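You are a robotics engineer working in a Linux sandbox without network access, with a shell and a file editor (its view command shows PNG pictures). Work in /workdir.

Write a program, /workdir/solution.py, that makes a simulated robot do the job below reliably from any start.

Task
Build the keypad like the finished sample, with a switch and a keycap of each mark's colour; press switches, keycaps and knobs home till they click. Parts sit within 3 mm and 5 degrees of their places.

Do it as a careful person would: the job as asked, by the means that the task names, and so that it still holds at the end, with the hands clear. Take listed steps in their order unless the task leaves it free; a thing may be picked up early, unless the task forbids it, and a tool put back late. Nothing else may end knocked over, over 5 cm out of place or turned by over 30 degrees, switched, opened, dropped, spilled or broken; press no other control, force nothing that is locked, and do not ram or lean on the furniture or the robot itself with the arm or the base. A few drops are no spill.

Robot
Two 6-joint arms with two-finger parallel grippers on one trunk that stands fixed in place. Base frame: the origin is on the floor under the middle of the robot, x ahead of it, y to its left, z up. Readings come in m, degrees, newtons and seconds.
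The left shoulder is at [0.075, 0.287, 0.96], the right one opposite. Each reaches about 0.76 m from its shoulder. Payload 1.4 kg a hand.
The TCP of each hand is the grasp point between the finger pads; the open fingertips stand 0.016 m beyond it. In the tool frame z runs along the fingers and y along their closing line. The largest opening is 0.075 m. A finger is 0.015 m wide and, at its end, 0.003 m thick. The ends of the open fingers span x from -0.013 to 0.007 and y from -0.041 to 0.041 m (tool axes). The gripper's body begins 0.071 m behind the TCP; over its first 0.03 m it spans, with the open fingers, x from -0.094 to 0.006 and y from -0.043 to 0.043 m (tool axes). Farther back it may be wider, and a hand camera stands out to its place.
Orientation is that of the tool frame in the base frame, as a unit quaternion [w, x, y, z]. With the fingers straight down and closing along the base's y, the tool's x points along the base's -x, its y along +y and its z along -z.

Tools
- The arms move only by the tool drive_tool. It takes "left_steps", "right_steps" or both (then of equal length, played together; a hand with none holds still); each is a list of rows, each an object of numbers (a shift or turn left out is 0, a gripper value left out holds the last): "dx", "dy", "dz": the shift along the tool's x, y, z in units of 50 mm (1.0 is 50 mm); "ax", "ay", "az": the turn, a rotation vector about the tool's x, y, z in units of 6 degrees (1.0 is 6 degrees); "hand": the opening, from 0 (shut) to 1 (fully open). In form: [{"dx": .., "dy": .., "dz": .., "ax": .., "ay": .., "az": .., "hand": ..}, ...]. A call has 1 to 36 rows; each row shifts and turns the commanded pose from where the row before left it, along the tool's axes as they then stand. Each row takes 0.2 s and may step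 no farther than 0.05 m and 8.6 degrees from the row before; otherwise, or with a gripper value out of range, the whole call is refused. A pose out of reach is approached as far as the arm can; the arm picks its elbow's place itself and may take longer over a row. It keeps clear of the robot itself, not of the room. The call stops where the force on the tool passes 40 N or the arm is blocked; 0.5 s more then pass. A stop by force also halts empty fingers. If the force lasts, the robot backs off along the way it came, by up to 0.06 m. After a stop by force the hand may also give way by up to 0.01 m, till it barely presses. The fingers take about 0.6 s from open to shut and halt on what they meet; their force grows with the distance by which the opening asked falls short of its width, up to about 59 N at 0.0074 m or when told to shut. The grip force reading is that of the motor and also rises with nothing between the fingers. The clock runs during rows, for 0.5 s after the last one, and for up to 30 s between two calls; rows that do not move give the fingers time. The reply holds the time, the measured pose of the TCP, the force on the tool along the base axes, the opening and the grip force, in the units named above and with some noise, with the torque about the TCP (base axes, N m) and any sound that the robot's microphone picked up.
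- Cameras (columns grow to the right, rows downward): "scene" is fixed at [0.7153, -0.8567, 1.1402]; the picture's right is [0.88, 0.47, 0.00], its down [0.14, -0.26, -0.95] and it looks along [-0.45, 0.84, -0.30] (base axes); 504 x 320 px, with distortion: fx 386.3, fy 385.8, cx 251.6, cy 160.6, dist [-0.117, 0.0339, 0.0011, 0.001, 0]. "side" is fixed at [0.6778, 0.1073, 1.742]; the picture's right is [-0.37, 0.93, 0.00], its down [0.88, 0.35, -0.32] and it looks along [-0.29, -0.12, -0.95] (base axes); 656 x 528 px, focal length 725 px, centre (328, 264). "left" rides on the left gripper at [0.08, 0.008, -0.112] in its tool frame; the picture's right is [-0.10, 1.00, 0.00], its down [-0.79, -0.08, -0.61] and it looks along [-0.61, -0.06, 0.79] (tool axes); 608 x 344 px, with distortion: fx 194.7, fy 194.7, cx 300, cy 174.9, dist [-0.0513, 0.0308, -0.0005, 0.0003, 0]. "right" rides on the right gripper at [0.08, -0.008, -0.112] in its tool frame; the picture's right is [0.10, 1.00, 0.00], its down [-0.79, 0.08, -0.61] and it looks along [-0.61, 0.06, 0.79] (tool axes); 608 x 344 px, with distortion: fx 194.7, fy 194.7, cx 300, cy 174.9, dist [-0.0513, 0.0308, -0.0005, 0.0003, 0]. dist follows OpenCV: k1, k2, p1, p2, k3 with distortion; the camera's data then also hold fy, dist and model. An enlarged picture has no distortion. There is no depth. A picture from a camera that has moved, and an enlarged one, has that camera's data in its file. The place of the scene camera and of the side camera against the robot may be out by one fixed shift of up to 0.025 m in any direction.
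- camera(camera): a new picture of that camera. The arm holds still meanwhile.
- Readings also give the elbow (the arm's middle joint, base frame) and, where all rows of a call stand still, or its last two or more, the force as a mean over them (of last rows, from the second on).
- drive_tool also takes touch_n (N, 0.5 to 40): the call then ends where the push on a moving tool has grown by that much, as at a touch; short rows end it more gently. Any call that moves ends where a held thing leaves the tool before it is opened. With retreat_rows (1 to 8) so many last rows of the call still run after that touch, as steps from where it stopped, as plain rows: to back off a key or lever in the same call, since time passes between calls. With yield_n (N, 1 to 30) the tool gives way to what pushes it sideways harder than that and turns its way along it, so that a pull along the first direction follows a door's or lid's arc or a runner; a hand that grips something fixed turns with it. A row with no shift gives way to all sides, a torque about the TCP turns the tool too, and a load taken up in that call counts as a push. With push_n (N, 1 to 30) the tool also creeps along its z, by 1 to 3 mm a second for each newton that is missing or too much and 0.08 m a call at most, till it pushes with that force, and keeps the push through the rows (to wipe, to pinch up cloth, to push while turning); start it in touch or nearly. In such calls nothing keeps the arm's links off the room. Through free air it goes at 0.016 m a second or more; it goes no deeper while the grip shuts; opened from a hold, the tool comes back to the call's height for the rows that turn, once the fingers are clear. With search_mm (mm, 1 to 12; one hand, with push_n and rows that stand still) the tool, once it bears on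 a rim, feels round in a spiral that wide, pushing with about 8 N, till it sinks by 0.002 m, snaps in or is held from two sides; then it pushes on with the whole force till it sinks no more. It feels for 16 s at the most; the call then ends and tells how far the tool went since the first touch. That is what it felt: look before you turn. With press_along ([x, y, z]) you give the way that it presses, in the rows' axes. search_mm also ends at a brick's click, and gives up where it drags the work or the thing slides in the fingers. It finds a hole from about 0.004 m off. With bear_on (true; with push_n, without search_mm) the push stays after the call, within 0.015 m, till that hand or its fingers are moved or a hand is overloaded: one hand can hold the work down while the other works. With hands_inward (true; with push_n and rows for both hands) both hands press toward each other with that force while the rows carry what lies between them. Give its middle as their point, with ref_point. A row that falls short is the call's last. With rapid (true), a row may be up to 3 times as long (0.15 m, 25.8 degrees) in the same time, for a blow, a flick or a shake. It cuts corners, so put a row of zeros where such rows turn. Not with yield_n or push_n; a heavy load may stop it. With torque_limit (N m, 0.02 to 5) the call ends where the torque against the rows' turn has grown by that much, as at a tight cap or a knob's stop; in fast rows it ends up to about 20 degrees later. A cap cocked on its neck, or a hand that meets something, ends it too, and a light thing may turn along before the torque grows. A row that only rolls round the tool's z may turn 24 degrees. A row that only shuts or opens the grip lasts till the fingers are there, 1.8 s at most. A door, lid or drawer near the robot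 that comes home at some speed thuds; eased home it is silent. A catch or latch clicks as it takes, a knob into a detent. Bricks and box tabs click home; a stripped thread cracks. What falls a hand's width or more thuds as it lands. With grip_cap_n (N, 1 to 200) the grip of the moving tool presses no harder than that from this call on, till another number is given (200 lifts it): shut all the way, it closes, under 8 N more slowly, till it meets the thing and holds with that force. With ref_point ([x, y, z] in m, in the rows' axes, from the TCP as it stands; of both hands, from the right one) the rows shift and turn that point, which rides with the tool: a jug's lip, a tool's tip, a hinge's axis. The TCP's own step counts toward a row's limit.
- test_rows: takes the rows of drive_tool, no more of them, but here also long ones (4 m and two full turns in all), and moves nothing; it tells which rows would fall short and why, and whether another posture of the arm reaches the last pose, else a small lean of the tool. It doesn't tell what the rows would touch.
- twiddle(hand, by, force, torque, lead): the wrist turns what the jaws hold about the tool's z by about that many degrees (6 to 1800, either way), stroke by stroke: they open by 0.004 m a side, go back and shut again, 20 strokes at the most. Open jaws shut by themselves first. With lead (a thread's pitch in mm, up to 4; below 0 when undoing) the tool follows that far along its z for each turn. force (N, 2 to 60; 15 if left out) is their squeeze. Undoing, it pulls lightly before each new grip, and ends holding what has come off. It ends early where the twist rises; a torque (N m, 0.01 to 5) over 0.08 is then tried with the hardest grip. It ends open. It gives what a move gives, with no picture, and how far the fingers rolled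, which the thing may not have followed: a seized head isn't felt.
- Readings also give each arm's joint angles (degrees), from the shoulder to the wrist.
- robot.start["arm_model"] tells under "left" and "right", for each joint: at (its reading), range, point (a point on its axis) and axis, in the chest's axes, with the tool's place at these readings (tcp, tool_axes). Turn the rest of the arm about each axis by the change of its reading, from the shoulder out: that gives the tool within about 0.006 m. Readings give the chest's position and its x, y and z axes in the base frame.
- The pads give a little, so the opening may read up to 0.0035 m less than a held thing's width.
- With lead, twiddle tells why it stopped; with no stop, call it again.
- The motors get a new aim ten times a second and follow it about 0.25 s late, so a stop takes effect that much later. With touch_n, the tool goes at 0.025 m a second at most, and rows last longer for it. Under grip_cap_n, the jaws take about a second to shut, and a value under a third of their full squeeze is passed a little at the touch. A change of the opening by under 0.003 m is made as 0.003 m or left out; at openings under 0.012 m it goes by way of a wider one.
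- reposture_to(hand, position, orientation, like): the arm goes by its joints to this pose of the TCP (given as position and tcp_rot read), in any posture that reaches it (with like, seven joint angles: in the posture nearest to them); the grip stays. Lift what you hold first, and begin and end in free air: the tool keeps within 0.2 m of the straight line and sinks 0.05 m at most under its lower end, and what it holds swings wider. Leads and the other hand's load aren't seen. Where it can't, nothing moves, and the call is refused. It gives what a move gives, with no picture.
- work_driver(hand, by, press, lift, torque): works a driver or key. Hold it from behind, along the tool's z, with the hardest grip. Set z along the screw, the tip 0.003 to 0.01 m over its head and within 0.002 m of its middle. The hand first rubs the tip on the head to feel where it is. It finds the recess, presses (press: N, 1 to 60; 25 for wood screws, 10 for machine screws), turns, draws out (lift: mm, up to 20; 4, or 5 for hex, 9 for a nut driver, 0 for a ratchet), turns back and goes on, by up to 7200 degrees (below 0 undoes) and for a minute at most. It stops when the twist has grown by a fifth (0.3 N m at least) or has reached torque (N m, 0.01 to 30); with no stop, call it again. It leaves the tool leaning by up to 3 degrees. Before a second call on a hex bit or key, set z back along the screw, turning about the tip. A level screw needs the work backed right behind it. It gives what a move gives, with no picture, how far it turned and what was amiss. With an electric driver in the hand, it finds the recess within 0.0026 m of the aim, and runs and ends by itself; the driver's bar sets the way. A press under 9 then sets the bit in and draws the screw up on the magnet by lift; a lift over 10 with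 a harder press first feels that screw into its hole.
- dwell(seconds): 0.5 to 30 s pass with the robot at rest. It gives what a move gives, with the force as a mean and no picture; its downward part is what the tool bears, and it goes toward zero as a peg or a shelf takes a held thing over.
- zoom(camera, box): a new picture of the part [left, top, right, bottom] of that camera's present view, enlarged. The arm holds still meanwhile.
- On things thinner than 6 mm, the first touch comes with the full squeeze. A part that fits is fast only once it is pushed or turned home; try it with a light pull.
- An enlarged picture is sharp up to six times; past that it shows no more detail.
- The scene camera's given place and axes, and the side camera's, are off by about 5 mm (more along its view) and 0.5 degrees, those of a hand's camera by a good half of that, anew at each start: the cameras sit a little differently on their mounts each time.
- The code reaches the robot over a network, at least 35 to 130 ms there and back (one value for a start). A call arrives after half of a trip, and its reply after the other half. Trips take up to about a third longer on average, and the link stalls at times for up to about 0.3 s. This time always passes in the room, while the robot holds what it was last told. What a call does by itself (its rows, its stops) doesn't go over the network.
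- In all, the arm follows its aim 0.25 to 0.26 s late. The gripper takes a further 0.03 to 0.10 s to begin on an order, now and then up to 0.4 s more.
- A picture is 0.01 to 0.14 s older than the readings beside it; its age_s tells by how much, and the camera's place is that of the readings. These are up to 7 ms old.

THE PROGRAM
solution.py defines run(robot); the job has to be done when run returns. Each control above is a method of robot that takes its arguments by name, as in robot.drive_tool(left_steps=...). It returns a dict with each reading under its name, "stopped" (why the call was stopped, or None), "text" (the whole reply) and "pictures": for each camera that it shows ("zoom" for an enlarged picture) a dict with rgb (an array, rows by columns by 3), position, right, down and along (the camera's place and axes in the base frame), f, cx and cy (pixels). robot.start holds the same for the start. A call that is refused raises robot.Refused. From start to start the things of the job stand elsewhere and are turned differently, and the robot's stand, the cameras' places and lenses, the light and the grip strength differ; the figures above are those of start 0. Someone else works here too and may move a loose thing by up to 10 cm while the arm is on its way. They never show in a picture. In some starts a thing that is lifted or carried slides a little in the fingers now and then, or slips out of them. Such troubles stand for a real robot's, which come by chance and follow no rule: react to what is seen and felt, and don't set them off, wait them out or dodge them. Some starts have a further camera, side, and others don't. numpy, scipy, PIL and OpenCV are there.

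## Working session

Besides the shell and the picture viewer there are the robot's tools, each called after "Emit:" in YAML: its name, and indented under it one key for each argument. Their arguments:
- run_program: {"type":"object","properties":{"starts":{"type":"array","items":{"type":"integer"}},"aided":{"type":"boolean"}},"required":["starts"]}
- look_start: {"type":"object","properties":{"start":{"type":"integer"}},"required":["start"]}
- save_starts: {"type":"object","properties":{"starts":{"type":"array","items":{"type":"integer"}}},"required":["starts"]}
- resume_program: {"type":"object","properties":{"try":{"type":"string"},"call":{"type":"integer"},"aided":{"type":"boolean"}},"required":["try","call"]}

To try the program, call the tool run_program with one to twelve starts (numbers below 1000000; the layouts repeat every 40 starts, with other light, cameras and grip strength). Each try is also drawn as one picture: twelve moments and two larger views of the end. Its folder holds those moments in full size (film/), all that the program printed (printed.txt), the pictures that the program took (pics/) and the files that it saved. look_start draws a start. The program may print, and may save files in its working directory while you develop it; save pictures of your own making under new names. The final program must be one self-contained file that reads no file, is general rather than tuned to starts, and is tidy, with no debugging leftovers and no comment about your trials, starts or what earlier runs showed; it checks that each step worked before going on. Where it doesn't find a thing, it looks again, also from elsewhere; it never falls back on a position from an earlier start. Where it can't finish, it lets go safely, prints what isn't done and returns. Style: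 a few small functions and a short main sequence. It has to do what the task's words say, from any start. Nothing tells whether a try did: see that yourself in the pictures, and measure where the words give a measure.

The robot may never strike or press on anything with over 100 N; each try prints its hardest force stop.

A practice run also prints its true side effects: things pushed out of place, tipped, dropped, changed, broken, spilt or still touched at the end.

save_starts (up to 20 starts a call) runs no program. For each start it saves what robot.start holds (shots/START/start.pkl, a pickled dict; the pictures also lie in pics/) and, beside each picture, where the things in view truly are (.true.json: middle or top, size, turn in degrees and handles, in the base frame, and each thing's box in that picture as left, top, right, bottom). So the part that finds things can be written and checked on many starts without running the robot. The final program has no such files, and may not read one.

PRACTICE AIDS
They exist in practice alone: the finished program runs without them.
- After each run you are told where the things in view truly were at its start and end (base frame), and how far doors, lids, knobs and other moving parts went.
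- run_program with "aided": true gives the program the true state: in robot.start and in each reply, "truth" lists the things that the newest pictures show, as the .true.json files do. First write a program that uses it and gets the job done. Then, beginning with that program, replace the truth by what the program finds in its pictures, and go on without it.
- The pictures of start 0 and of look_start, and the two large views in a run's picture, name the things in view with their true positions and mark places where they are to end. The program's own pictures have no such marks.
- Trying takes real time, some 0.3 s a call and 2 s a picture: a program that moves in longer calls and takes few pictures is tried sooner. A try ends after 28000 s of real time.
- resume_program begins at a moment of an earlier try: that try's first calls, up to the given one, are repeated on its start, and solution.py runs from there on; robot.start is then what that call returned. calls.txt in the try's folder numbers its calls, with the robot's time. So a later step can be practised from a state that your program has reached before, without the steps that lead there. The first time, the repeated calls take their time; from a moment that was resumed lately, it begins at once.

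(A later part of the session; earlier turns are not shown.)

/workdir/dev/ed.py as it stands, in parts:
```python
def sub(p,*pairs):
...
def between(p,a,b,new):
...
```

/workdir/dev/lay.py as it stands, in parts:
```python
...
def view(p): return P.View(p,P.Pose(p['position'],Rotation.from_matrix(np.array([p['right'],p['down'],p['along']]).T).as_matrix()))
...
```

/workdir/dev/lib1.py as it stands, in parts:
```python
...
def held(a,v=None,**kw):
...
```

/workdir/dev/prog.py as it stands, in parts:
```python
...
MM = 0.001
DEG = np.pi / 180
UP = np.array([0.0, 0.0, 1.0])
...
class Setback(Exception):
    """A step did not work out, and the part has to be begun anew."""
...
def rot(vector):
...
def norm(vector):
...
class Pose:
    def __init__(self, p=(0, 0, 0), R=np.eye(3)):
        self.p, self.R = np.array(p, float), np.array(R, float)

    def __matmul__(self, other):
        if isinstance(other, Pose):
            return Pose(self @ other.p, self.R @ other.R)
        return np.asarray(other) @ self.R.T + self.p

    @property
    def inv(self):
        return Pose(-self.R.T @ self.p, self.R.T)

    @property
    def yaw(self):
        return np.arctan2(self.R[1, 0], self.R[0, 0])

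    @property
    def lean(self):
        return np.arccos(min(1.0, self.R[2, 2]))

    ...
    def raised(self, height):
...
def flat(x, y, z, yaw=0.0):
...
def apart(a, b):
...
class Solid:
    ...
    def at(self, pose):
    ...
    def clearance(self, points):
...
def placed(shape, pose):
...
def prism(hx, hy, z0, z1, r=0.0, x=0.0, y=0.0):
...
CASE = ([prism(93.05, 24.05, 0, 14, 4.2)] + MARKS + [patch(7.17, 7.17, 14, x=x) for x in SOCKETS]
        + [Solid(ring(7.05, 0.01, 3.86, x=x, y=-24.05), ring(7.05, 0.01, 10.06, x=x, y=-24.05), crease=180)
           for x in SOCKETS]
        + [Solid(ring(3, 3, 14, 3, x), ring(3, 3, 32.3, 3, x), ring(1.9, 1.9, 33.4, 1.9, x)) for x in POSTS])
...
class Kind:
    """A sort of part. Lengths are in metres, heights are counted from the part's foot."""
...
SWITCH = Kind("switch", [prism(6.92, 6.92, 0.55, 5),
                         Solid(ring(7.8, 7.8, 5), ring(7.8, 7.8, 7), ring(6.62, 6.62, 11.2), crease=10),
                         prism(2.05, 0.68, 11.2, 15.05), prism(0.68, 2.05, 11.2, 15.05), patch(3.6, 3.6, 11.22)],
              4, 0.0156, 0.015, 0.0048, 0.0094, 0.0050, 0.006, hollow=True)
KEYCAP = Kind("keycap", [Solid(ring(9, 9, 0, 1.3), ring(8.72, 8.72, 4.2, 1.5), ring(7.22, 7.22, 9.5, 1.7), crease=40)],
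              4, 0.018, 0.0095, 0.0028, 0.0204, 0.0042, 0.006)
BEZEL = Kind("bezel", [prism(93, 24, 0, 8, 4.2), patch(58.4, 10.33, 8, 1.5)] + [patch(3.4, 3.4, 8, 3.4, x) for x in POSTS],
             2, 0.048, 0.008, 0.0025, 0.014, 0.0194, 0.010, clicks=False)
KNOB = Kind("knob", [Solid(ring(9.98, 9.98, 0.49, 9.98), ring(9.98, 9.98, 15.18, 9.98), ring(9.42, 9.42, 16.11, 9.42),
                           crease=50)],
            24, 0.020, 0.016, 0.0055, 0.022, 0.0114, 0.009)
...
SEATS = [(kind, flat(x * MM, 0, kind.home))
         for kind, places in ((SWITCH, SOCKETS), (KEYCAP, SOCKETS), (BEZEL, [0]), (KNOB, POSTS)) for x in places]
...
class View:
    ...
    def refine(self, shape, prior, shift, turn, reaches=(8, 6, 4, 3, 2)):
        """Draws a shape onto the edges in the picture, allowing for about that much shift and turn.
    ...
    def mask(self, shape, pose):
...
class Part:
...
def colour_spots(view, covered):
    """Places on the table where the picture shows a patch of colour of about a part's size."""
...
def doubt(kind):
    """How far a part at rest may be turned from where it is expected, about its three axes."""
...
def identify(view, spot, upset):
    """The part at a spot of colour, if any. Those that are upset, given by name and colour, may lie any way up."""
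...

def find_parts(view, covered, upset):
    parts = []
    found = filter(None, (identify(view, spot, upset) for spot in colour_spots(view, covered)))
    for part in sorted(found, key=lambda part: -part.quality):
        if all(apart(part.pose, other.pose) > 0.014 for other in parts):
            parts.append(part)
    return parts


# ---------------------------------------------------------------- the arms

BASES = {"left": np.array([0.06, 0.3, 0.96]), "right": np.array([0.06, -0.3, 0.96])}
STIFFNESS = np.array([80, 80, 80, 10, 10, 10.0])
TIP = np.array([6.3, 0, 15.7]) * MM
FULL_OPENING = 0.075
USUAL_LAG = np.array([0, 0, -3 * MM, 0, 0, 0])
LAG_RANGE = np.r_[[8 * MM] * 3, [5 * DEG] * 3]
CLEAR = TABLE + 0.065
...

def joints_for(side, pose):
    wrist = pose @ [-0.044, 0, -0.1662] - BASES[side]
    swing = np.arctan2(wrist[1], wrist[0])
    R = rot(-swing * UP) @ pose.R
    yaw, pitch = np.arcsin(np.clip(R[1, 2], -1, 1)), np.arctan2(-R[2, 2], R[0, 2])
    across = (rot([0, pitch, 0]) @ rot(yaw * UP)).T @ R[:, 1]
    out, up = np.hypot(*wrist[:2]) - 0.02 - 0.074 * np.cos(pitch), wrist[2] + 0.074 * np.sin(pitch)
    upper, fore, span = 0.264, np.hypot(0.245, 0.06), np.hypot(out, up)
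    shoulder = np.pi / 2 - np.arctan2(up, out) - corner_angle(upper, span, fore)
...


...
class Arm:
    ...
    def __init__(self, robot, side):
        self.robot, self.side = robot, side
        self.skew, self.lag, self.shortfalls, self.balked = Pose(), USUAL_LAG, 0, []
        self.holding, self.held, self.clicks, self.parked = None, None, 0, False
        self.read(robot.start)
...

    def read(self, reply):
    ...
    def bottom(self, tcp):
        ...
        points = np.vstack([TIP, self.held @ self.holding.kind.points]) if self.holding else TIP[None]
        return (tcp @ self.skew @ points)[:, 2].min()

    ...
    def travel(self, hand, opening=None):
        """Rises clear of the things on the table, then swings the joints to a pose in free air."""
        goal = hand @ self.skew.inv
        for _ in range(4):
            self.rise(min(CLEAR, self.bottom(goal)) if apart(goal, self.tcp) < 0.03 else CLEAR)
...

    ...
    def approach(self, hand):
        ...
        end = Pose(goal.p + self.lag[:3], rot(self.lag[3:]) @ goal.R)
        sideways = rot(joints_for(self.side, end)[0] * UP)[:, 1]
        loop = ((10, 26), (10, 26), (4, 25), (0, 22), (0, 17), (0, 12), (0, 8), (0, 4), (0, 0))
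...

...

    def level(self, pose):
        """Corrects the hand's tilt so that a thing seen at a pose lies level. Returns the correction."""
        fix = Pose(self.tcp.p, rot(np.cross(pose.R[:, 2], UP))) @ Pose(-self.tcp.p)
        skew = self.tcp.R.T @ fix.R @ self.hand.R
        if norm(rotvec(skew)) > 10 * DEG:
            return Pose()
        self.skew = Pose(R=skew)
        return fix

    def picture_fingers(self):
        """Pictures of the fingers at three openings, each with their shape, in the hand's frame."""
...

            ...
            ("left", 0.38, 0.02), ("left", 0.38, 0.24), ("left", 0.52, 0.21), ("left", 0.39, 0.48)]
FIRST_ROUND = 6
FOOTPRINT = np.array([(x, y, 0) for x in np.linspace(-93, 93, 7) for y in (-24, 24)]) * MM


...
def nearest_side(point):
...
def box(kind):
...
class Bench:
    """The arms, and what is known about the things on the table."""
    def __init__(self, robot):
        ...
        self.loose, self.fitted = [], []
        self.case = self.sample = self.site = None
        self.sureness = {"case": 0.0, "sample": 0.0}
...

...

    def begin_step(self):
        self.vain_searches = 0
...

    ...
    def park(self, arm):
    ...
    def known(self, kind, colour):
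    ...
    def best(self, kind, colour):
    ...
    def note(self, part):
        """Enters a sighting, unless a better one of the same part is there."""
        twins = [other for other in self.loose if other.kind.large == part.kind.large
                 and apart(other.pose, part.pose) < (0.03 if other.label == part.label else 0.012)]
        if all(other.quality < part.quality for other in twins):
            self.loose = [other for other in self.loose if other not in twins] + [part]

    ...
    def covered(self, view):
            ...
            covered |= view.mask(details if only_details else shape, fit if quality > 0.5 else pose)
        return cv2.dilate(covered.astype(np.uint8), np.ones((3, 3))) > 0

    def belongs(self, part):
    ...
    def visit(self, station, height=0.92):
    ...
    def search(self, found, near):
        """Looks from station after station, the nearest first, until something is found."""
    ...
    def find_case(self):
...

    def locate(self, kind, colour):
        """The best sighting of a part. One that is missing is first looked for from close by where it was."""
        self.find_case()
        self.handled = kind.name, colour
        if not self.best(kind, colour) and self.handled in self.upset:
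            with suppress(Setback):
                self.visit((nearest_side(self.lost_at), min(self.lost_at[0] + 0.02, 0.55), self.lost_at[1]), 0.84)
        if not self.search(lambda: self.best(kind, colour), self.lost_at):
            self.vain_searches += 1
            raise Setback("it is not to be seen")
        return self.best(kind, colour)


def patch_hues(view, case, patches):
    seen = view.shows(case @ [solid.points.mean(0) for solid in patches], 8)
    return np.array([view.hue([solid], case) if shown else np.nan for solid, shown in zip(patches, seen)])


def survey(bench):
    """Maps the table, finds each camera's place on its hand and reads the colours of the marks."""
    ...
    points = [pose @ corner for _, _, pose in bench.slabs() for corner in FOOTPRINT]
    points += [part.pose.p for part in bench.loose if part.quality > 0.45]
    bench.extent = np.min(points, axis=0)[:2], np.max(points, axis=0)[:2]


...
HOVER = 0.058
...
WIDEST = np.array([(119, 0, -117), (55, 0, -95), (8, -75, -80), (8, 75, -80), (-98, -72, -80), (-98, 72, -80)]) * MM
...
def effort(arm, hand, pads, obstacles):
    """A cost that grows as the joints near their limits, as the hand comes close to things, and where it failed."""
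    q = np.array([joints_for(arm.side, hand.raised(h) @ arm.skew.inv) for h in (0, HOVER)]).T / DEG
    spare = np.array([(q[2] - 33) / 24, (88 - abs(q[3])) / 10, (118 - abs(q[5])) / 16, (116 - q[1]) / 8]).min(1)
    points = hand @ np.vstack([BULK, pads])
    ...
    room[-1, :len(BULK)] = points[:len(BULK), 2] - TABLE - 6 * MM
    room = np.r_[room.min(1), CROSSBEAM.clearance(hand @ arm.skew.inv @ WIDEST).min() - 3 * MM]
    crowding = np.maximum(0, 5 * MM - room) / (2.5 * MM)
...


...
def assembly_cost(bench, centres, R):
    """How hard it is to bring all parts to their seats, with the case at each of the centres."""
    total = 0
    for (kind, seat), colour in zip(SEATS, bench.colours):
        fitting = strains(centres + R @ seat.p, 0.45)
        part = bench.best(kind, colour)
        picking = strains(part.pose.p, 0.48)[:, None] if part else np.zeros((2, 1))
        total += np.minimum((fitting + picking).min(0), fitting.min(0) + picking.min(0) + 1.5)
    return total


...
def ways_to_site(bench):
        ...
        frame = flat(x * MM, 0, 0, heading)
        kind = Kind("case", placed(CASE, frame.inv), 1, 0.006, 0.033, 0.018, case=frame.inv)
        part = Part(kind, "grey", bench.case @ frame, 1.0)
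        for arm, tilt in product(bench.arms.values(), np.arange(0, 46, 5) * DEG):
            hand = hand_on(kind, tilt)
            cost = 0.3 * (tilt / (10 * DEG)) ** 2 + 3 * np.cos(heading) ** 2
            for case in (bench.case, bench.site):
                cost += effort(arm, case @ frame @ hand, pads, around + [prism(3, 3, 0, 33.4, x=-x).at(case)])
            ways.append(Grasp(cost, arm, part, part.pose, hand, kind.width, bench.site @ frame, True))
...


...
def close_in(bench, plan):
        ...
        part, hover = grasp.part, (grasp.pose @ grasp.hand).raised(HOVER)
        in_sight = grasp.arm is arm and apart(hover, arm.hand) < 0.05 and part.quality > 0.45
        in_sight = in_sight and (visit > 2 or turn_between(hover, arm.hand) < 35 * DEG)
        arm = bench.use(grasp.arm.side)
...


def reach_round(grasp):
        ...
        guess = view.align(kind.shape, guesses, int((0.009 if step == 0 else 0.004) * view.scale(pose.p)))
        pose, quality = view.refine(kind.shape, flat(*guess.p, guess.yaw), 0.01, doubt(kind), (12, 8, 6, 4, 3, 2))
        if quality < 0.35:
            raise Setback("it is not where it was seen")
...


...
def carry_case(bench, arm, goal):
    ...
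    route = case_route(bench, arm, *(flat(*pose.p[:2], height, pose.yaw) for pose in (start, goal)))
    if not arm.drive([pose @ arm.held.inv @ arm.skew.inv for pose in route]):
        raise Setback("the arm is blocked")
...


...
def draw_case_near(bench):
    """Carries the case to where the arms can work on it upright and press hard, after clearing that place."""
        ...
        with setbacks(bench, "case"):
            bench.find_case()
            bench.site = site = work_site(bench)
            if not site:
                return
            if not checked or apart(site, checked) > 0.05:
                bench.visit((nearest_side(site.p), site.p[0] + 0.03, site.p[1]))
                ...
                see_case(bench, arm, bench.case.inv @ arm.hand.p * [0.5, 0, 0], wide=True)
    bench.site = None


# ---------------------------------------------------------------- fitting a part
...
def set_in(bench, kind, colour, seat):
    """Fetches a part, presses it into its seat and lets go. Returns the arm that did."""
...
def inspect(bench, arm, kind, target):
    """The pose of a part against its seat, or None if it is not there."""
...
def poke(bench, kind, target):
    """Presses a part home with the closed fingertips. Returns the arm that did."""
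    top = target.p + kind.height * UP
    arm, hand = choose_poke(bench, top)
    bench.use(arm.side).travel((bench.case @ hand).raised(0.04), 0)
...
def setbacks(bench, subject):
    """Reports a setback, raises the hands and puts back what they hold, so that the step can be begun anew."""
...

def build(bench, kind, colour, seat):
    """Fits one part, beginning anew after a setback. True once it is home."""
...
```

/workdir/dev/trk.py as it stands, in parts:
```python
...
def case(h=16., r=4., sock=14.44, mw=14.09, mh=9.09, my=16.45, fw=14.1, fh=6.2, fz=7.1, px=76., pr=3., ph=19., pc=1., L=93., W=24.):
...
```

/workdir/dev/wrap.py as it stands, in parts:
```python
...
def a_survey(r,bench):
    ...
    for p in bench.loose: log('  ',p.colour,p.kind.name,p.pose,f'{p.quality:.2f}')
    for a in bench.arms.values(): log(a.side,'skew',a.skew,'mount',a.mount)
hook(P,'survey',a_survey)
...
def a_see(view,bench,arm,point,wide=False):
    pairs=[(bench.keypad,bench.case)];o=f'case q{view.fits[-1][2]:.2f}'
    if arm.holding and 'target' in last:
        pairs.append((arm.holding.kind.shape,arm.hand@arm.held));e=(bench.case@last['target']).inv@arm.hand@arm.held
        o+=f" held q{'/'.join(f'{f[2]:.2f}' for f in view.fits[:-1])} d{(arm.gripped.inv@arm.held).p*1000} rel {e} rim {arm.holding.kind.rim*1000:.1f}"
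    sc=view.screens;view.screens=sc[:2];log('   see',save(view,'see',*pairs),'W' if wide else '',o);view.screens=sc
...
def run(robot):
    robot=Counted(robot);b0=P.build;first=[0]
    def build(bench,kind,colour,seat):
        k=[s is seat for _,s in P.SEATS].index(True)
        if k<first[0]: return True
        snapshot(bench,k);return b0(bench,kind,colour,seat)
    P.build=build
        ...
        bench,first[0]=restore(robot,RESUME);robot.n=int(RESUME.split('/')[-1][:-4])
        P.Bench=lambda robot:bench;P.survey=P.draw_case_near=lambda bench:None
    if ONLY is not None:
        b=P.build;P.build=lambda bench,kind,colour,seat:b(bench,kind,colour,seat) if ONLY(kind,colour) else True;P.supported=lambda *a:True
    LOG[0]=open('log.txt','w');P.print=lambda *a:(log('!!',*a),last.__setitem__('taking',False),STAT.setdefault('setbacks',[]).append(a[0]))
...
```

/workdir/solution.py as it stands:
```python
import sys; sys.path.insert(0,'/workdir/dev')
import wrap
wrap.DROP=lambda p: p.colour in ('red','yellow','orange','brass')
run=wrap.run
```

```bash
cd /workdir/dev; cp -r src src_036; grep -n "skew" src/*.py wrap.py | cut -c1-170; python3 - <<'EOF'
from ed import *
sub('src/d_arm.py',
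("""def joints_for(side, pose):
    wrist = pose @ [-0.044, 0, -0.1662] - BASES[side]
    swing = np.arctan2(wrist[1], wrist[0])
""","""def wrist_for(side, pose):
    \"\"\"The wrist's place from the shoulder, and the angle by which the arm is swung to the left.\"\"\"
    wrist = pose @ [-0.044, 0, -0.1662] - BASES[side]
    return wrist, np.arctan2(wrist[1], wrist[0])


def joints_for(side, pose):
    wrist, swing = wrist_for(side, pose)
"""),
("""        self.skew, self.lag, self.shortfalls, self.balked = Pose(), USUAL_LAG, 0, []
""","""        self.skew, self.skews = np.zeros(3), []
        self.lag, self.shortfalls, self.balked = USUAL_LAG, 0, []
"""),
("""    @property
    def hand(self):
        return self.tcp @ self.skew
""","""    def swing(self, pose):
        return rot(wrist_for(self.side, pose)[1] * UP)

    def hand_at(self, tcp):
        \"\"\"The hand's true pose for one that is read. The joints' errors tilt it by a skew that swings with the arm.\"\"\"
        return Pose(tcp.p, rot(self.swing(tcp) @ self.skew) @ tcp.R)

    def tcp_for(self, hand):
        return Pose(hand.p, rot(self.swing(hand) @ -self.skew) @ hand.R)

    @property
    def hand(self):
        return self.hand_at(self.tcp)
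"""),
("(tcp @ self.skew @ points)","(self.hand_at(tcp) @ points)"),
("""        goal = hand @ self.skew.inv
        for _ in range(4):""","""        goal = self.tcp_for(hand)
        for _ in range(4):"""),
("""        goal = hand @ self.skew.inv
        end =""","""        goal = self.tcp_for(hand)
        end ="""),
("sideways = rot(joints_for(self.side, end)[0] * UP)[:, 1]","sideways = self.swing(end)[:, 1]"))
between('src/d_arm.py','    def level(','    def picture_fingers','''    def level(self, pose):
        """Learns the skew from a thing that lies level and is seen at a pose. Returns how that moves what was seen."""
        before, skew = self.hand, self.skew + np.cross(pose.R[:, 2], UP) @ self.swing(self.tcp)
        if norm(skew) < 10 * DEG:
            self.skews.append(skew)
            self.skew = np.median(self.skews[-5:], axis=0)
        return self.hand @ before.inv

''')
sub('src/f_plan.py',
("""    q = np.array([joints_for(arm.side, hand.raised(h) @ arm.skew.inv) for h in (0, HOVER)]).T / DEG
""","""    tcp = arm.tcp_for(hand)
    q = np.array([joints_for(arm.side, tcp.raised(h)) for h in (0, HOVER)]).T / DEG
"""),
("CROSSBEAM.clearance(hand @ arm.skew.inv @ WIDEST)","CROSSBEAM.clearance(tcp @ WIDEST)"),
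("""    \"\"\"How hard it is to bring all parts to their seats, with the case at each of the centres.\"\"\"
    total = 0
    for (kind, seat), colour in zip(SEATS, bench.colours):
""","""    \"\"\"How hard it is to bring the missing parts to their seats, with the case at each of the centres.\"\"\"
    costs = []
    for kind, seat, colour in bench.missing():
"""),
("""        total += np.minimum((fitting + picking).min(0), fitting.min(0) + picking.min(0) + 1.5)
    return total
""","""        costs.append(np.minimum((fitting + picking).min(0), fitting.min(0) + picking.min(0) + 1.5))
    return len(SEATS) * np.mean(costs, axis=0)
"""),
("""        kind = Kind("case", placed(CASE, frame.inv), 1,""","""        kind = Kind("case", placed(bench.keypad, frame.inv), 1,"""),
("""        part = Part(kind, "grey", bench.case @ frame, 1.0)
""","""        part = Part(kind, "grey", bench.case @ frame, 1.0)
        on_case = [prism(3, 3, 0, 33.4, x=-x)] + [box(other).at(seat) for other, seat in bench.fitted]
"""),
("around + [prism(3, 3, 0, 33.4, x=-x).at(case)])","around + placed(on_case, case))"))
sub('src/e_bench.py',
("self.case = self.sample = self.site = None","self.case = self.sample = self.site = self.berth = None"),
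("""    def begin_step(self):""","""    def missing(self):
        \"\"\"Sort, seat and colour of each part that is not yet fitted.\"\"\"
        return [(*entry, colour) for entry, colour in zip(SEATS, self.colours) if entry not in self.fitted]

    def has(self, kind):
        return any(other is kind for other, _ in self.fitted)

    def begin_step(self):"""),
("""        twins = [other for other in self.loose if other.kind.large == part.kind.large
                 and apart(other.pose, part.pose) < (0.03 if other.label == part.label else 0.012)]
""","""        vague = part.kind.toppled and part.quality < SURE
        twins = [other for other in self.loose if other.kind.large == part.kind.large
                 and apart(other.pose, part.pose) < (0.03 if vague or other.label == part.label else 0.012)]
"""),
("FIRST_ROUND = 6\n","FIRST_ROUND = 6\nSURE = 0.45\n"),
("if part.quality > 0.45]","if part.quality > SURE]"))
between('src/e_bench.py','    def locate(','def patch_hues','''    def locate(self, kind, colour):
        """The best sighting of a part. One that is missing is first looked for from close by where it was."""
        self.find_case()
        self.handled = kind.name, colour
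        if not self.known(kind, colour) and self.handled in self.upset:
            with suppress(Setback):
                self.visit((nearest_side(self.lost_at), min(self.lost_at[0] + 0.02, 0.55), self.lost_at[1]), 0.84)
            self.search(lambda: any(part.quality > SURE for part in self.known(kind, colour)), self.lost_at)
        elif not self.known(kind, colour):
            self.search(lambda: self.known(kind, colour), self.lost_at)
        if not self.known(kind, colour):
            self.vain_searches += 1
            raise Setback("it is not to be seen")
        return self.best(kind, colour)


''')
between('src/c_find.py','def find_parts(',None,'''def find_parts(view, covered, upset):
    """The small parts in a picture. Upset ones may touch others, so the colour that is left over is tried again."""
    parts = []
    for _ in range(2 if upset else 1):
        found = filter(None, (identify(view, spot, upset) for spot in colour_spots(view, covered)))
        for part in sorted(found, key=lambda part: -part.quality):
            if all(apart(part.pose, other.pose) > 0.014 for other in parts):
                parts.append(part)
                covered = covered | widened(view.mask(part.kind.shape, part.pose))
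    return parts


def widened(mask):
    return cv2.dilate(mask.astype(np.uint8), np.ones((3, 3))) > 0


''')
sub('src/e_bench.py',("        return cv2.dilate(covered.astype(np.uint8), np.ones((3, 3))) > 0\n","        return widened(covered)\n"))
sub('src/g_job.py',
("and part.quality > 0.45\n","and part.quality > SURE\n"),
("""        pose, quality = view.refine(kind.shape, flat(*guess.p, guess.yaw), 0.01, doubt(kind), (12, 8, 6, 4, 3, 2))
""","""        guess = guess if kind.toppled else flat(*guess.p, guess.yaw)
        pose, quality = view.refine(kind.shape, guess, 0.01, doubt(kind), (12, 8, 6, 4, 3, 2))
"""),
("[pose @ arm.held.inv @ arm.skew.inv for pose in route]","[arm.tcp_for(pose @ arm.held.inv) for pose in route]"),
("""            if not site:
                return
""","""            if not site:
                break
"""),
("""    bench.site = None

""","""    bench.site, bench.berth = None, bench.case

"""))
between('src/g_job.py','def build(',None,'''def prepare(bench):
    """Has the case within easy reach, at first and whenever it has been moved, as long as its posts can be held."""
    bench.find_case()
    if not bench.has(BEZEL) and not (bench.berth and apart(bench.case, bench.berth) < 0.025):
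        draw_case_near(bench)


def build(bench, kind, seat, colour):
    """Fits one part, beginning anew after a setback, and enters it as fitted once it is seen in its seat."""
    bench.begin_step()
    before, pokes, seated = bench.clicks, 0, False
    for _ in range(14):
        if bench.vain_searches >= 2:
            return
        with setbacks(bench, f"{colour} {kind.name}"):
            if seated or bench.clicks > before:
                pokes, arm = pokes + 1, poke(bench, kind, seat)
            else:
                prepare(bench)
                arm, seated = set_in(bench, kind, colour, seat), True
            clicked = bench.clicks > before
            if not inspect(bench, arm, kind, seat) and not (clicked and seated):
                before, seated = bench.clicks, False
                raise Setback("it is not in its seat")
            if clicked or not kind.clicks or pokes >= 3:
                bench.fitted.append((kind, seat))
                return
            seated = True


def supported(bench, kind, seat):
    """Whether the part that goes beneath one is there."""
    if kind is KEYCAP:
        return any(other is SWITCH and apart(pose, seat) < MM for other, pose in bench.fitted)
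    return kind is not KNOB or bench.has(BEZEL)


def clicks_owed(bench):
    return sum(kind.clicks for kind, _ in bench.fitted) - bench.clicks


def press_all_home(bench):
    """Presses on keys and knobs in turn while a click is lacking, as one part may have popped another out."""
    for kind, seat in 2 * bench.fitted:
        if kind in (KEYCAP, KNOB) and clicks_owed(bench) > 0:
            with setbacks(bench, kind.name):
                poke(bench, kind, seat)


def report(bench):
    for kind, _, colour in bench.missing():
        print(f"Not done: {colour} {kind.name}")
    if clicks_owed(bench) > 0:
        print(f"Not done: {clicks_owed(bench)} of the parts did not click home")


def run(robot):
    bench = Bench(robot)
    with setbacks(bench, "Not done, the keypad"):
        survey(bench)
        for kind, seat, colour in bench.missing():
            if supported(bench, kind, seat):
                build(bench, kind, seat, colour)
        press_all_home(bench)
        report(bench)
    for arm in bench.arms.values():
        with setbacks(bench, f"{arm.side} arm"):
            bench.park(arm)
''')
sub('src/g_job.py',("""    top = target.p + kind.height * UP
""","""    bench.find_case()
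    top = target.p + kind.height * UP
"""))
sub('wrap.py',("def build(bench,kind,colour,seat):","def build(bench,kind,seat,colour):"),("return b0(bench,kind,colour,seat)","return b0(bench,kind,seat,colour)"),
("P.build=lambda bench,kind,colour,seat:b(bench,kind,colour,seat)","P.build=lambda bench,kind,seat,colour:b(bench,kind,seat,colour)"),
("P.survey=P.draw_case_near=lambda bench:None","P.survey=lambda bench:None"),
("'skew',a.skew,","'skew',np.degrees(a.skews).round(1).tolist(),"),
("o=f'case q{view.fits[-1][2]:.2f}'","o=f'case q{max(f[2] for f in view.fits[-5 if wide else -1:]):.2f} lean {bench.case.lean/P.DEG:.1f}'"),
("for f in view.fits[:-1])}","for f in view.fits[:-6 if wide else -1])}"))
EOF
sh mk.sh; python3 -m pyflakes prog.py 2>&1 | head; grep -n "skew" src/*.py | cut -c1-150
```

```text
src/d_arm.py:49:        self.skew, self.lag, self.shortfalls, self.balked = Pose(), USUAL_LAG, 0, []
src/d_arm.py:66:        return self.tcp @ self.skew
src/d_arm.py:110:        return (tcp @ self.skew @ points)[:, 2].min()
src/d_arm.py:118:        goal = hand @ self.skew.inv
src/d_arm.py:144:        goal = hand @ self.skew.inv
src/d_arm.py:187:        skew = self.tcp.R.T @ fix.R @ self.hand.R
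src/d_arm.py:188:        if norm(rotvec(skew)) > 10 * DEG:
src/d_arm.py:190:        self.skew = Pose(R=skew)
src/f_plan.py:42:    q = np.array([joints_for(arm.side, hand.raised(h) @ arm.skew.inv) for h in (0, HOVER)]).T / DEG
src/f_plan.py:47:    room = np.r_[room.min(1), CROSSBEAM.clearance(hand @ arm.skew.inv @ WIDEST).min() - 3 * MM]
src/g_job.py:96:    if not arm.drive([pose @ arm.held.inv @ arm.skew.inv for pose in route]):
wrap.py:58:    for a in bench.arms.values(): log(a.side,'skew',a.skew,'mount',a.mount)
python3.13: No module named pyflakes
src/d_arm.py:54:        self.skew, self.skews = np.zeros(3), []
src/d_arm.py:74:        """The hand's true pose for one that is read. The joints' errors tilt it by a skew that swings with the arm."""
src/d_arm.py:75:        return Pose(tcp.p, rot(self.swing(tcp) @ self.skew) @ tcp.R)
src/d_arm.py:78:        return Pose(hand.p, rot(self.swing(hand) @ -self.skew) @ hand.R)
src/d_arm.py:201:        """Learns the skew from a thing that lies level and is seen at a pose. Returns how that moves what was seen."""
src/d_arm.py:202:        before, skew = self.hand, self.skew + np.cross(pose.R[:, 2], UP) @ self.swing(self.tcp)
src/d_arm.py:203:        if norm(skew) < 10 * DEG:
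src/d_arm.py:204:            self.skews.append(skew)
src/d_arm.py:205:            self.skew = np.median(self.skews[-5:], axis=0)
```

```bash
cd /workdir/dev; printf "import sys; sys.path.insert(0,'/workdir/dev')\nimport wrap\nrun=wrap.run\n" > /workdir/solution.py; python3 -c "import wrap"; df -h /workdir | tail -1; du -sh ../runs
```

```text
/dev/vda        252G  5.9G   76G   8% /
4.2G	../runs
```

Emit:
run_program:
  starts: [3018,4021,4023,4024,4025,4026,4027,4028]

```text
start 3018: the program ran to its end; ended at 1142 s after 636 calls; force stops 0; side effects: none; picture: runs/037_start3018/film.png
truly, at the start (base frame, m): keypad case middle [0.534, -0.113, 0.768], turned -100.0 degrees; keypad bezel middle [0.405, 0.02, 0.754], turned -90.0 degrees; green key switch middle [0.435, 0.172, 0.758], turned 113.0 degrees; green keycap middle [0.521, 0.032, 0.755], turned -3.0 degrees; red key switch middle [0.405, 0.247, 0.758], turned 74.0 degrees; red keycap middle [0.433, -0.195, 0.755], turned -151.0 degrees; blue key switch middle [0.357, 0.009, 0.758], turned -8.0 degrees; blue keycap middle [0.34, 0.161, 0.755], turned 29.0 degrees; yellow key switch middle [0.433, -0.113, 0.758], turned 160.0 degrees; yellow keycap middle [0.552, 0.097, 0.755], turned 156.0 degrees; purple key switch middle [0.371, -0.135, 0.758], turned 8.0 degrees; purple keycap middle [0.457, 0.008, 0.755], turned 33.0 degrees; orange key switch middle [0.357, 0.077, 0.758], turned -76.0 degrees; orange keycap middle [0.467, 0.049, 0.755], turned -67.0 degrees; brass knob middle [0.477, 0.1, 0.758], turned 155.0 degrees; brass knob middle [0.394, -0.276, 0.758], turned 42.0 degrees
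truly, at the end (base frame, m): keypad case middle [0.486, -0.175, 0.768], turned -84.0 degrees; keypad bezel middle [0.486, -0.176, 0.77], turned 96.0 degrees; green key switch middle [0.482, -0.128, 0.769], turned -86.0 degrees; green keycap middle [0.482, -0.128, 0.777], turned -174.0 degrees; red key switch middle [0.484, -0.147, 0.769], turned 96.0 degrees; red keycap middle [0.484, -0.147, 0.777], turned -174.0 degrees; blue key switch middle [0.485, -0.166, 0.769], turned -82.0 degrees; blue keycap middle [0.485, -0.166, 0.777], turned -174.0 degrees; yellow key switch middle [0.487, -0.184, 0.769], turned 96.0 degrees; yellow keycap middle [0.487, -0.184, 0.777], turned 6.0 degrees; purple key switch middle [0.489, -0.203, 0.769], turned -82.0 degrees; purple keycap middle [0.489, -0.203, 0.777], turned -84.0 degrees; orange key switch middle [0.491, -0.222, 0.769], turned -175.0 degrees; orange keycap middle [0.491, -0.222, 0.777], turned 96.0 degrees; brass knob middle [0.494, -0.251, 0.782], turned 114.0 degrees; brass knob middle [0.479, -0.099, 0.782], turned 63.0 degrees
{'calls': 434, 'relay': 8, 'poke': 6, 'setbacks': {}} real 804

start 4021: the program ran to its end; ended at 1066 s after 596 calls; force stops 0; side effects: none; picture: runs/037_start4021/film.png
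truly, at the start (base frame, m): keypad case middle [0.47, -0.03, 0.768], turned -90.0 degrees; keypad bezel middle [0.355, -0.03, 0.754], turned -90.0 degrees; green key switch middle [0.395, 0.108, 0.758], turned -94.0 degrees; green keycap middle [0.409, 0.065, 0.755], turned -131.0 degrees; red key switch middle [0.333, 0.151, 0.758], turned -64.0 degrees; red keycap middle [0.482, -0.308, 0.755], turned -73.0 degrees; blue key switch middle [0.373, 0.285, 0.758], turned 105.0 degrees; blue keycap middle [0.416, -0.113, 0.755], turned 19.0 degrees; yellow key switch middle [0.523, 0.029, 0.758], turned 160.0 degrees; yellow keycap middle [0.304, -0.108, 0.755], turned -4.0 degrees; purple key switch middle [0.363, 0.216, 0.758], turned 50.0 degrees; purple keycap middle [0.486, -0.198, 0.755], turned -165.0 degrees; orange key switch middle [0.386, 0.143, 0.758], turned 69.0 degrees; orange keycap middle [0.313, -0.216, 0.755], turned -40.0 degrees; brass knob middle [0.375, -0.152, 0.758], turned -171.0 degrees; brass knob middle [0.497, -0.239, 0.758], turned -56.0 degrees
truly, at the end (base frame, m): keypad case middle [0.471, -0.03, 0.768], turned -91.0 degrees; keypad bezel middle [0.47, -0.03, 0.77], turned -90.0 degrees; green key switch middle [0.471, 0.018, 0.769], turned -91.0 degrees; green keycap middle [0.471, 0.018, 0.777], turned -90.0 degrees; red key switch middle [0.471, -0.001, 0.769], turned -91.0 degrees; red keycap middle [0.471, -0.001, 0.777], turned -1.0 degrees; blue key switch middle [0.471, -0.02, 0.769], turned 89.0 degrees; blue keycap middle [0.471, -0.02, 0.777], turned -1.0 degrees; yellow key switch middle [0.47, -0.039, 0.769], turned 179.0 degrees; yellow keycap middle [0.47, -0.039, 0.777], turned 0.0 degrees; purple key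 switch middle [0.47, -0.058, 0.769], turned 89.0 degrees; purple keycap middle [0.47, -0.058, 0.777], turned 179.0 degrees; orange key switch middle [0.47, -0.078, 0.769], turned 89.0 degrees; orange keycap middle [0.47, -0.078, 0.777], turned -1.0 degrees; brass knob middle [0.471, 0.046, 0.782], turned -168.0 degrees; brass knob middle [0.47, -0.106, 0.782], turned 84.0 degrees
{'calls': 401, 'poke': 6, 'relay': 5, 'setbacks': {}} real 789

start 4023: the program ran to its end; ended at 1347 s after 683 calls; force stops 0; side effects: none; picture: runs/037_start4023/film.png
truly, at the start (base frame, m): keypad case middle [0.534, 0.088, 0.768], turned 90.0 degrees; keypad bezel middle [0.455, 0.07, 0.754], turned -90.0 degrees; green key switch middle [0.467, 0.245, 0.758], turned 162.0 degrees; green keycap middle [0.653, 0.147, 0.755], turned -14.0 degrees; red key switch middle [0.416, 0.296, 0.758], turned -120.0 degrees; red keycap middle [0.625, -0.085, 0.755], turned -39.0 degrees; blue key switch middle [0.412, 0.198, 0.758], turned -150.0 degrees; blue keycap middle [0.463, -0.064, 0.755], turned -176.0 degrees; yellow key switch middle [0.488, 0.33, 0.758], turned 60.0 degrees; yellow keycap middle [0.396, -0.034, 0.755], turned 85.0 degrees; purple key switch middle [0.4, 0.024, 0.758], turned 67.0 degrees; purple keycap middle [0.621, -0.195, 0.755], turned -15.0 degrees; orange key switch middle [0.445, 0.336, 0.758], turned -5.0 degrees; orange keycap middle [0.552, -0.153, 0.755], turned 11.0 degrees; brass knob middle [0.508, -0.085, 0.758], turned 134.0 degrees; brass knob middle [0.42, -0.096, 0.758], turned 153.0 degrees
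truly, at the end (base frame, m): keypad case middle [0.467, 0.286, 0.768], turned 89.0 degrees; keypad bezel middle [0.467, 0.286, 0.77], turned 89.0 degrees; green key switch middle [0.466, 0.238, 0.769], turned 178.0 degrees; green keycap middle [0.466, 0.238, 0.777], turned 179.0 degrees; red key switch middle [0.466, 0.257, 0.769], turned -3.0 degrees; red keycap middle [0.466, 0.257, 0.777], turned -2.0 degrees; blue key switch middle [0.466, 0.277, 0.769], turned -92.0 degrees; blue keycap middle [0.466, 0.277, 0.777], turned -91.0 degrees; yellow key switch middle [0.467, 0.296, 0.769], turned 90.0 degrees; yellow keycap middle [0.467, 0.296, 0.777], turned 179.0 degrees; purple key switch middle [0.467, 0.315, 0.769], turned 178.0 degrees; purple keycap middle [0.467, 0.315, 0.777], turned -1.0 degrees; orange key switch middle [0.467, 0.334, 0.769], turned 87.0 degrees; orange keycap middle [0.552, -0.153, 0.755], turned 11.0 degrees; brass knob middle [0.468, 0.362, 0.782], turned -106.0 degrees; brass knob middle [0.466, 0.21, 0.782], turned -88.0 degrees
{'calls': 461, 'relay': 9, 'poke': 6, 'setbacks': {'orange keycap: it is not to be seen': 2, 'Not done: orange keycap': 1}} real 1024

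start 4024: the program ran to its end; ended at 1404 s after 765 calls; force stops 4, the hardest at 40 N; side effects: none; picture: runs/037_start4024/film.png
truly, at the start (base frame, m): keypad case middle [0.518, 0.057, 0.768], turned -89.0 degrees; keypad bezel middle [0.405, 0.07, 0.754], turned -90.0 degrees; green key switch middle [0.366, 0.325, 0.758], turned -137.0 degrees; green keycap middle [0.51, -0.165, 0.755], turned -104.0 degrees; red key switch middle [0.389, 0.265, 0.758], turned -91.0 degrees; red keycap middle [0.46, 0.026, 0.755], turned 115.0 degrees; blue key switch middle [0.461, 0.162, 0.758], turned -68.0 degrees; blue keycap middle [0.422, 0.196, 0.755], turned 135.0 degrees; yellow key switch middle [0.407, -0.086, 0.758], turned 35.0 degrees; yellow keycap middle [0.573, 0.124, 0.755], turned -138.0 degrees; purple key switch middle [0.432, 0.377, 0.758], turned -142.0 degrees; purple keycap middle [0.384, -0.179, 0.755], turned 57.0 degrees; orange key switch middle [0.447, 0.246, 0.758], turned 138.0 degrees; orange keycap middle [0.399, -0.041, 0.755], turned -100.0 degrees; brass knob middle [0.46, -0.06, 0.758], turned 24.0 degrees; brass knob middle [0.462, -0.152, 0.758], turned 65.0 degrees
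truly, at the end (base frame, m): keypad case middle [0.382, 0.272, 0.768], turned -91.0 degrees; keypad bezel middle [0.382, 0.271, 0.77], turned -90.0 degrees; green key switch middle [0.382, 0.319, 0.769], turned -90.0 degrees; green keycap middle [0.382, 0.319, 0.777], turned -180.0 degrees; red key switch middle [0.382, 0.3, 0.769], turned 90.0 degrees; red keycap middle [0.382, 0.3, 0.777], turned 0.0 degrees; blue key switch middle [0.382, 0.281, 0.769], turned -91.0 degrees; blue keycap middle [0.382, 0.281, 0.777], turned 0.0 degrees; yellow key switch middle [0.382, 0.262, 0.769], turned 0.0 degrees; yellow keycap middle [0.382, 0.262, 0.777], turned 179.0 degrees; purple key switch middle [0.382, 0.243, 0.769], turned 89.0 degrees; purple keycap middle [0.382, 0.243, 0.777], turned 0.0 degrees; orange key switch middle [0.381, 0.224, 0.769], turned 89.0 degrees; orange keycap middle [0.381, 0.224, 0.777], turned -91.0 degrees; brass knob middle [0.383, 0.348, 0.782], turned -17.0 degrees; brass knob middle [0.381, 0.196, 0.782], turned 70.0 degrees
{'calls': 504, 'relay': 8, 'setbacks': {'case: it is not where it was seen': 3, 'red keycap: it is not where it was seen': 1, 'white bezel: it is out of reach this way': 1, 'case: the case is not where it was seen': 1, 'brass knob: it slipped out of the fingers': 1}, 'poke': 6, 'short': 2, 'stops': 5, 'offaim': 1} real 1044

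start 4025: the program ran to its end; ended at 1124 s after 623 calls; force stops 0; side effects: none; picture: runs/037_start4025/film.png
truly, at the start (base frame, m): keypad case middle [0.571, 0.061, 0.768], turned 81.0 degrees; keypad bezel middle [0.405, 0.07, 0.754], turned -90.0 degrees; green key switch middle [0.356, 0.429, 0.758], turned -39.0 degrees; green keycap middle [0.439, -0.105, 0.755], turned 73.0 degrees; red key switch middle [0.377, 0.234, 0.758], turned -161.0 degrees; red keycap middle [0.423, -0.184, 0.755], turned 145.0 degrees; blue key switch middle [0.406, 0.373, 0.758], turned 9.0 degrees; blue keycap middle [0.397, 0.196, 0.755], turned -134.0 degrees; yellow key switch middle [0.386, 0.3, 0.758], turned 6.0 degrees; yellow keycap middle [0.422, -0.062, 0.755], turned -41.0 degrees; purple key switch middle [0.53, 0.444, 0.758], turned -70.0 degrees; purple keycap middle [0.475, 0.048, 0.755], turned 163.0 degrees; orange key switch middle [0.473, 0.141, 0.758], turned -2.0 degrees; orange keycap middle [0.578, -0.152, 0.755], turned -39.0 degrees; brass knob middle [0.536, -0.084, 0.758], turned 179.0 degrees; brass knob middle [0.355, 0.136, 0.758], turned -49.0 degrees
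truly, at the end (base frame, m): keypad case middle [0.423, 0.332, 0.768], turned 86.0 degrees; keypad bezel middle [0.423, 0.332, 0.77], turned 86.0 degrees; green key switch middle [0.419, 0.284, 0.769], turned 86.0 degrees; green keycap middle [0.419, 0.284, 0.777], turned 177.0 degrees; red key switch middle [0.421, 0.303, 0.769], turned -94.0 degrees; red keycap middle [0.421, 0.303, 0.777], turned -4.0 degrees; blue key switch middle [0.422, 0.322, 0.769], turned -4.0 degrees; blue keycap middle [0.422, 0.322, 0.777], turned -94.0 degrees; yellow key switch middle [0.424, 0.341, 0.769], turned -4.0 degrees; yellow keycap middle [0.424, 0.341, 0.777], turned 85.0 degrees; purple key switch middle [0.425, 0.36, 0.769], turned 86.0 degrees; purple keycap middle [0.425, 0.36, 0.777], turned 176.0 degrees; orange key switch middle [0.426, 0.379, 0.769], turned 87.0 degrees; orange keycap middle [0.426, 0.379, 0.777], turned 86.0 degrees; brass knob middle [0.417, 0.256, 0.782], turned -140.0 degrees; brass knob middle [0.429, 0.408, 0.782], turned -37.0 degrees
{'calls': 420, 'relay': 7, 'setbacks': {'case: the case is not where it was seen': 1}, 'poke': 6} real 836

start 4026: the program ran to its end; ended at 987 s after 571 calls; force stops 0; side effects: none; picture: runs/037_start4026/film.png
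truly, at the start (base frame, m): keypad case middle [0.47, -0.03, 0.768], turned -90.0 degrees; keypad bezel middle [0.368, -0.017, 0.754], turned -78.0 degrees; green key switch middle [0.451, 0.087, 0.758], turned -83.0 degrees; green keycap middle [0.522, -0.032, 0.755], turned 37.0 degrees; red key switch middle [0.3, -0.055, 0.758], turned -101.0 degrees; red keycap middle [0.439, -0.24, 0.755], turned -29.0 degrees; blue key switch middle [0.343, 0.191, 0.758], turned 172.0 degrees; blue keycap middle [0.395, 0.123, 0.755], turned -53.0 degrees; yellow key switch middle [0.366, 0.232, 0.758], turned 7.0 degrees; yellow keycap middle [0.33, 0.138, 0.755], turned -167.0 degrees; purple key switch middle [0.326, -0.148, 0.758], turned -140.0 degrees; purple keycap middle [0.534, 0.029, 0.755], turned 18.0 degrees; orange key switch middle [0.321, 0.246, 0.758], turned -123.0 degrees; orange keycap middle [0.492, -0.167, 0.755], turned -103.0 degrees; brass knob middle [0.379, -0.174, 0.758], turned -57.0 degrees; brass knob middle [0.52, -0.121, 0.758], turned 7.0 degrees
truly, at the end (base frame, m): keypad case middle [0.444, -0.046, 0.768], turned -95.0 degrees; keypad bezel middle [0.444, -0.045, 0.77], turned -95.0 degrees; green key switch middle [0.448, 0.002, 0.769], turned -6.0 degrees; green keycap middle [0.448, 0.002, 0.777], turned -5.0 degrees; red key switch middle [0.447, -0.017, 0.769], turned -96.0 degrees; red keycap middle [0.447, -0.017, 0.777], turned 84.0 degrees; blue key switch middle [0.445, -0.036, 0.769], turned 85.0 degrees; blue keycap middle [0.445, -0.036, 0.777], turned 174.0 degrees; yellow key switch middle [0.443, -0.055, 0.769], turned -94.0 degrees; yellow keycap middle [0.443, -0.055, 0.777], turned -95.0 degrees; purple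 key switch middle [0.441, -0.074, 0.769], turned -95.0 degrees; purple keycap middle [0.441, -0.074, 0.777], turned 84.0 degrees; orange key switch middle [0.439, -0.093, 0.769], turned -6.0 degrees; orange keycap middle [0.439, -0.093, 0.777], turned -96.0 degrees; brass knob middle [0.437, -0.121, 0.782], turned 105.0 degrees; brass knob middle [0.451, 0.03, 0.782], turned 35.0 degrees
{'calls': 371, 'poke': 6, 'relay': 2, 'setbacks': {}} real 756

start 4027: the program ran to its end; ended at 846 s after 488 calls; force stops 0; side effects: none; picture: runs/037_start4027/film.png
truly, at the start (base frame, m): keypad case middle [0.494, 0.188, 0.768], turned -167.0 degrees; keypad bezel middle [0.355, 0.12, 0.754], turned -90.0 degrees; green key switch middle [0.318, 0.342, 0.758], turned 80.0 degrees; green keycap middle [0.302, -0.066, 0.755], turned -95.0 degrees; red key switch middle [0.357, 0.337, 0.758], turned 110.0 degrees; red keycap middle [0.394, -0.081, 0.755], turned 21.0 degrees; blue key switch middle [0.338, 0.294, 0.758], turned -39.0 degrees; blue keycap middle [0.518, -0.011, 0.755], turned 49.0 degrees; yellow key switch middle [0.343, 0.432, 0.758], turned 145.0 degrees; yellow keycap middle [0.51, 0.057, 0.755], turned -140.0 degrees; purple key switch middle [0.461, 0.098, 0.758], turned 43.0 degrees; purple keycap middle [0.512, 0.103, 0.755], turned -25.0 degrees; orange key switch middle [0.298, 0.052, 0.758], turned 26.0 degrees; orange keycap middle [0.449, 0.049, 0.755], turned 49.0 degrees; brass knob middle [0.394, 0.275, 0.758], turned -121.0 degrees; brass knob middle [0.316, 0.01, 0.758], turned -142.0 degrees
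truly, at the end (base frame, m): keypad case middle [0.495, 0.188, 0.768], turned -167.0 degrees; keypad bezel middle [0.495, 0.188, 0.77], turned 13.0 degrees; green key switch middle [0.541, 0.198, 0.769], turned 102.0 degrees; green keycap middle [0.541, 0.198, 0.777], turned 13.0 degrees; red key switch middle [0.522, 0.194, 0.769], turned 103.0 degrees; red keycap middle [0.522, 0.194, 0.777], turned 103.0 degrees; blue key switch middle [0.504, 0.19, 0.769], turned 13.0 degrees; blue keycap middle [0.504, 0.19, 0.777], turned 102.0 degrees; yellow key switch middle [0.485, 0.186, 0.769], turned -167.0 degrees; yellow keycap middle [0.485, 0.186, 0.777], turned -77.0 degrees; purple key switch middle [0.467, 0.182, 0.769], turned 14.0 degrees; purple keycap middle [0.467, 0.182, 0.777], turned 102.0 degrees; orange key switch middle [0.448, 0.178, 0.769], turned 13.0 degrees; orange keycap middle [0.448, 0.178, 0.777], turned 12.0 degrees; brass knob middle [0.42, 0.171, 0.782], turned 133.0 degrees; brass knob middle [0.569, 0.205, 0.782], turned -175.0 degrees
{'calls': 321, 'poke': 6, 'relay': 1, 'setbacks': {}} real 658

start 4028: the program ran to its end; ended at 1017 s after 558 calls; force stops 0; side effects: none; picture: runs/037_start4028/film.png
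truly, at the start (base frame, m): keypad case middle [0.522, -0.058, 0.768], turned -86.0 degrees; keypad bezel middle [0.355, 0.02, 0.754], turned -90.0 degrees; green key switch middle [0.328, 0.245, 0.758], turned -29.0 degrees; green keycap middle [0.46, 0.045, 0.755], turned 137.0 degrees; red key switch middle [0.371, 0.373, 0.758], turned 86.0 degrees; red keycap middle [0.36, -0.203, 0.755], turned -134.0 degrees; blue key switch middle [0.303, 0.083, 0.758], turned -56.0 degrees; blue keycap middle [0.385, -0.112, 0.755], turned -92.0 degrees; yellow key switch middle [0.356, 0.332, 0.758], turned -146.0 degrees; yellow keycap middle [0.301, 0.012, 0.755], turned 1.0 degrees; purple key switch middle [0.465, -0.107, 0.758], turned -99.0 degrees; purple keycap middle [0.535, -0.219, 0.755], turned -67.0 degrees; orange key switch middle [0.388, 0.234, 0.758], turned 27.0 degrees; orange keycap middle [0.331, -0.245, 0.755], turned -12.0 degrees; brass knob middle [0.425, -0.129, 0.758], turned -39.0 degrees; brass knob middle [0.423, -0.194, 0.758], turned -137.0 degrees
truly, at the end (base frame, m): keypad case middle [0.465, -0.099, 0.768], turned -71.0 degrees; keypad bezel middle [0.465, -0.1, 0.77], turned 110.0 degrees; green key switch middle [0.449, -0.055, 0.769], turned -72.0 degrees; green keycap middle [0.449, -0.055, 0.777], turned 109.0 degrees; red key switch middle [0.455, -0.073, 0.769], turned -70.0 degrees; red keycap middle [0.455, -0.073, 0.777], turned 110.0 degrees; blue key switch middle [0.462, -0.09, 0.769], turned -159.0 degrees; blue keycap middle [0.462, -0.09, 0.777], turned -160.0 degrees; yellow key switch middle [0.468, -0.108, 0.768], turned 19.0 degrees; yellow keycap middle [0.468, -0.108, 0.777], turned -70.0 degrees;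 purple key switch middle [0.474, -0.126, 0.769], turned -161.0 degrees; purple keycap middle [0.474, -0.126, 0.777], turned -71.0 degrees; orange key switch middle [0.481, -0.144, 0.769], turned -71.0 degrees; orange keycap middle [0.481, -0.144, 0.777], turned -70.0 degrees; brass knob middle [0.49, -0.171, 0.782], turned -141.0 degrees; brass knob middle [0.44, -0.028, 0.782], turned 152.0 degrees
{'calls': 376, 'relay': 5, 'poke': 5, 'setbacks': {}} real 766
```

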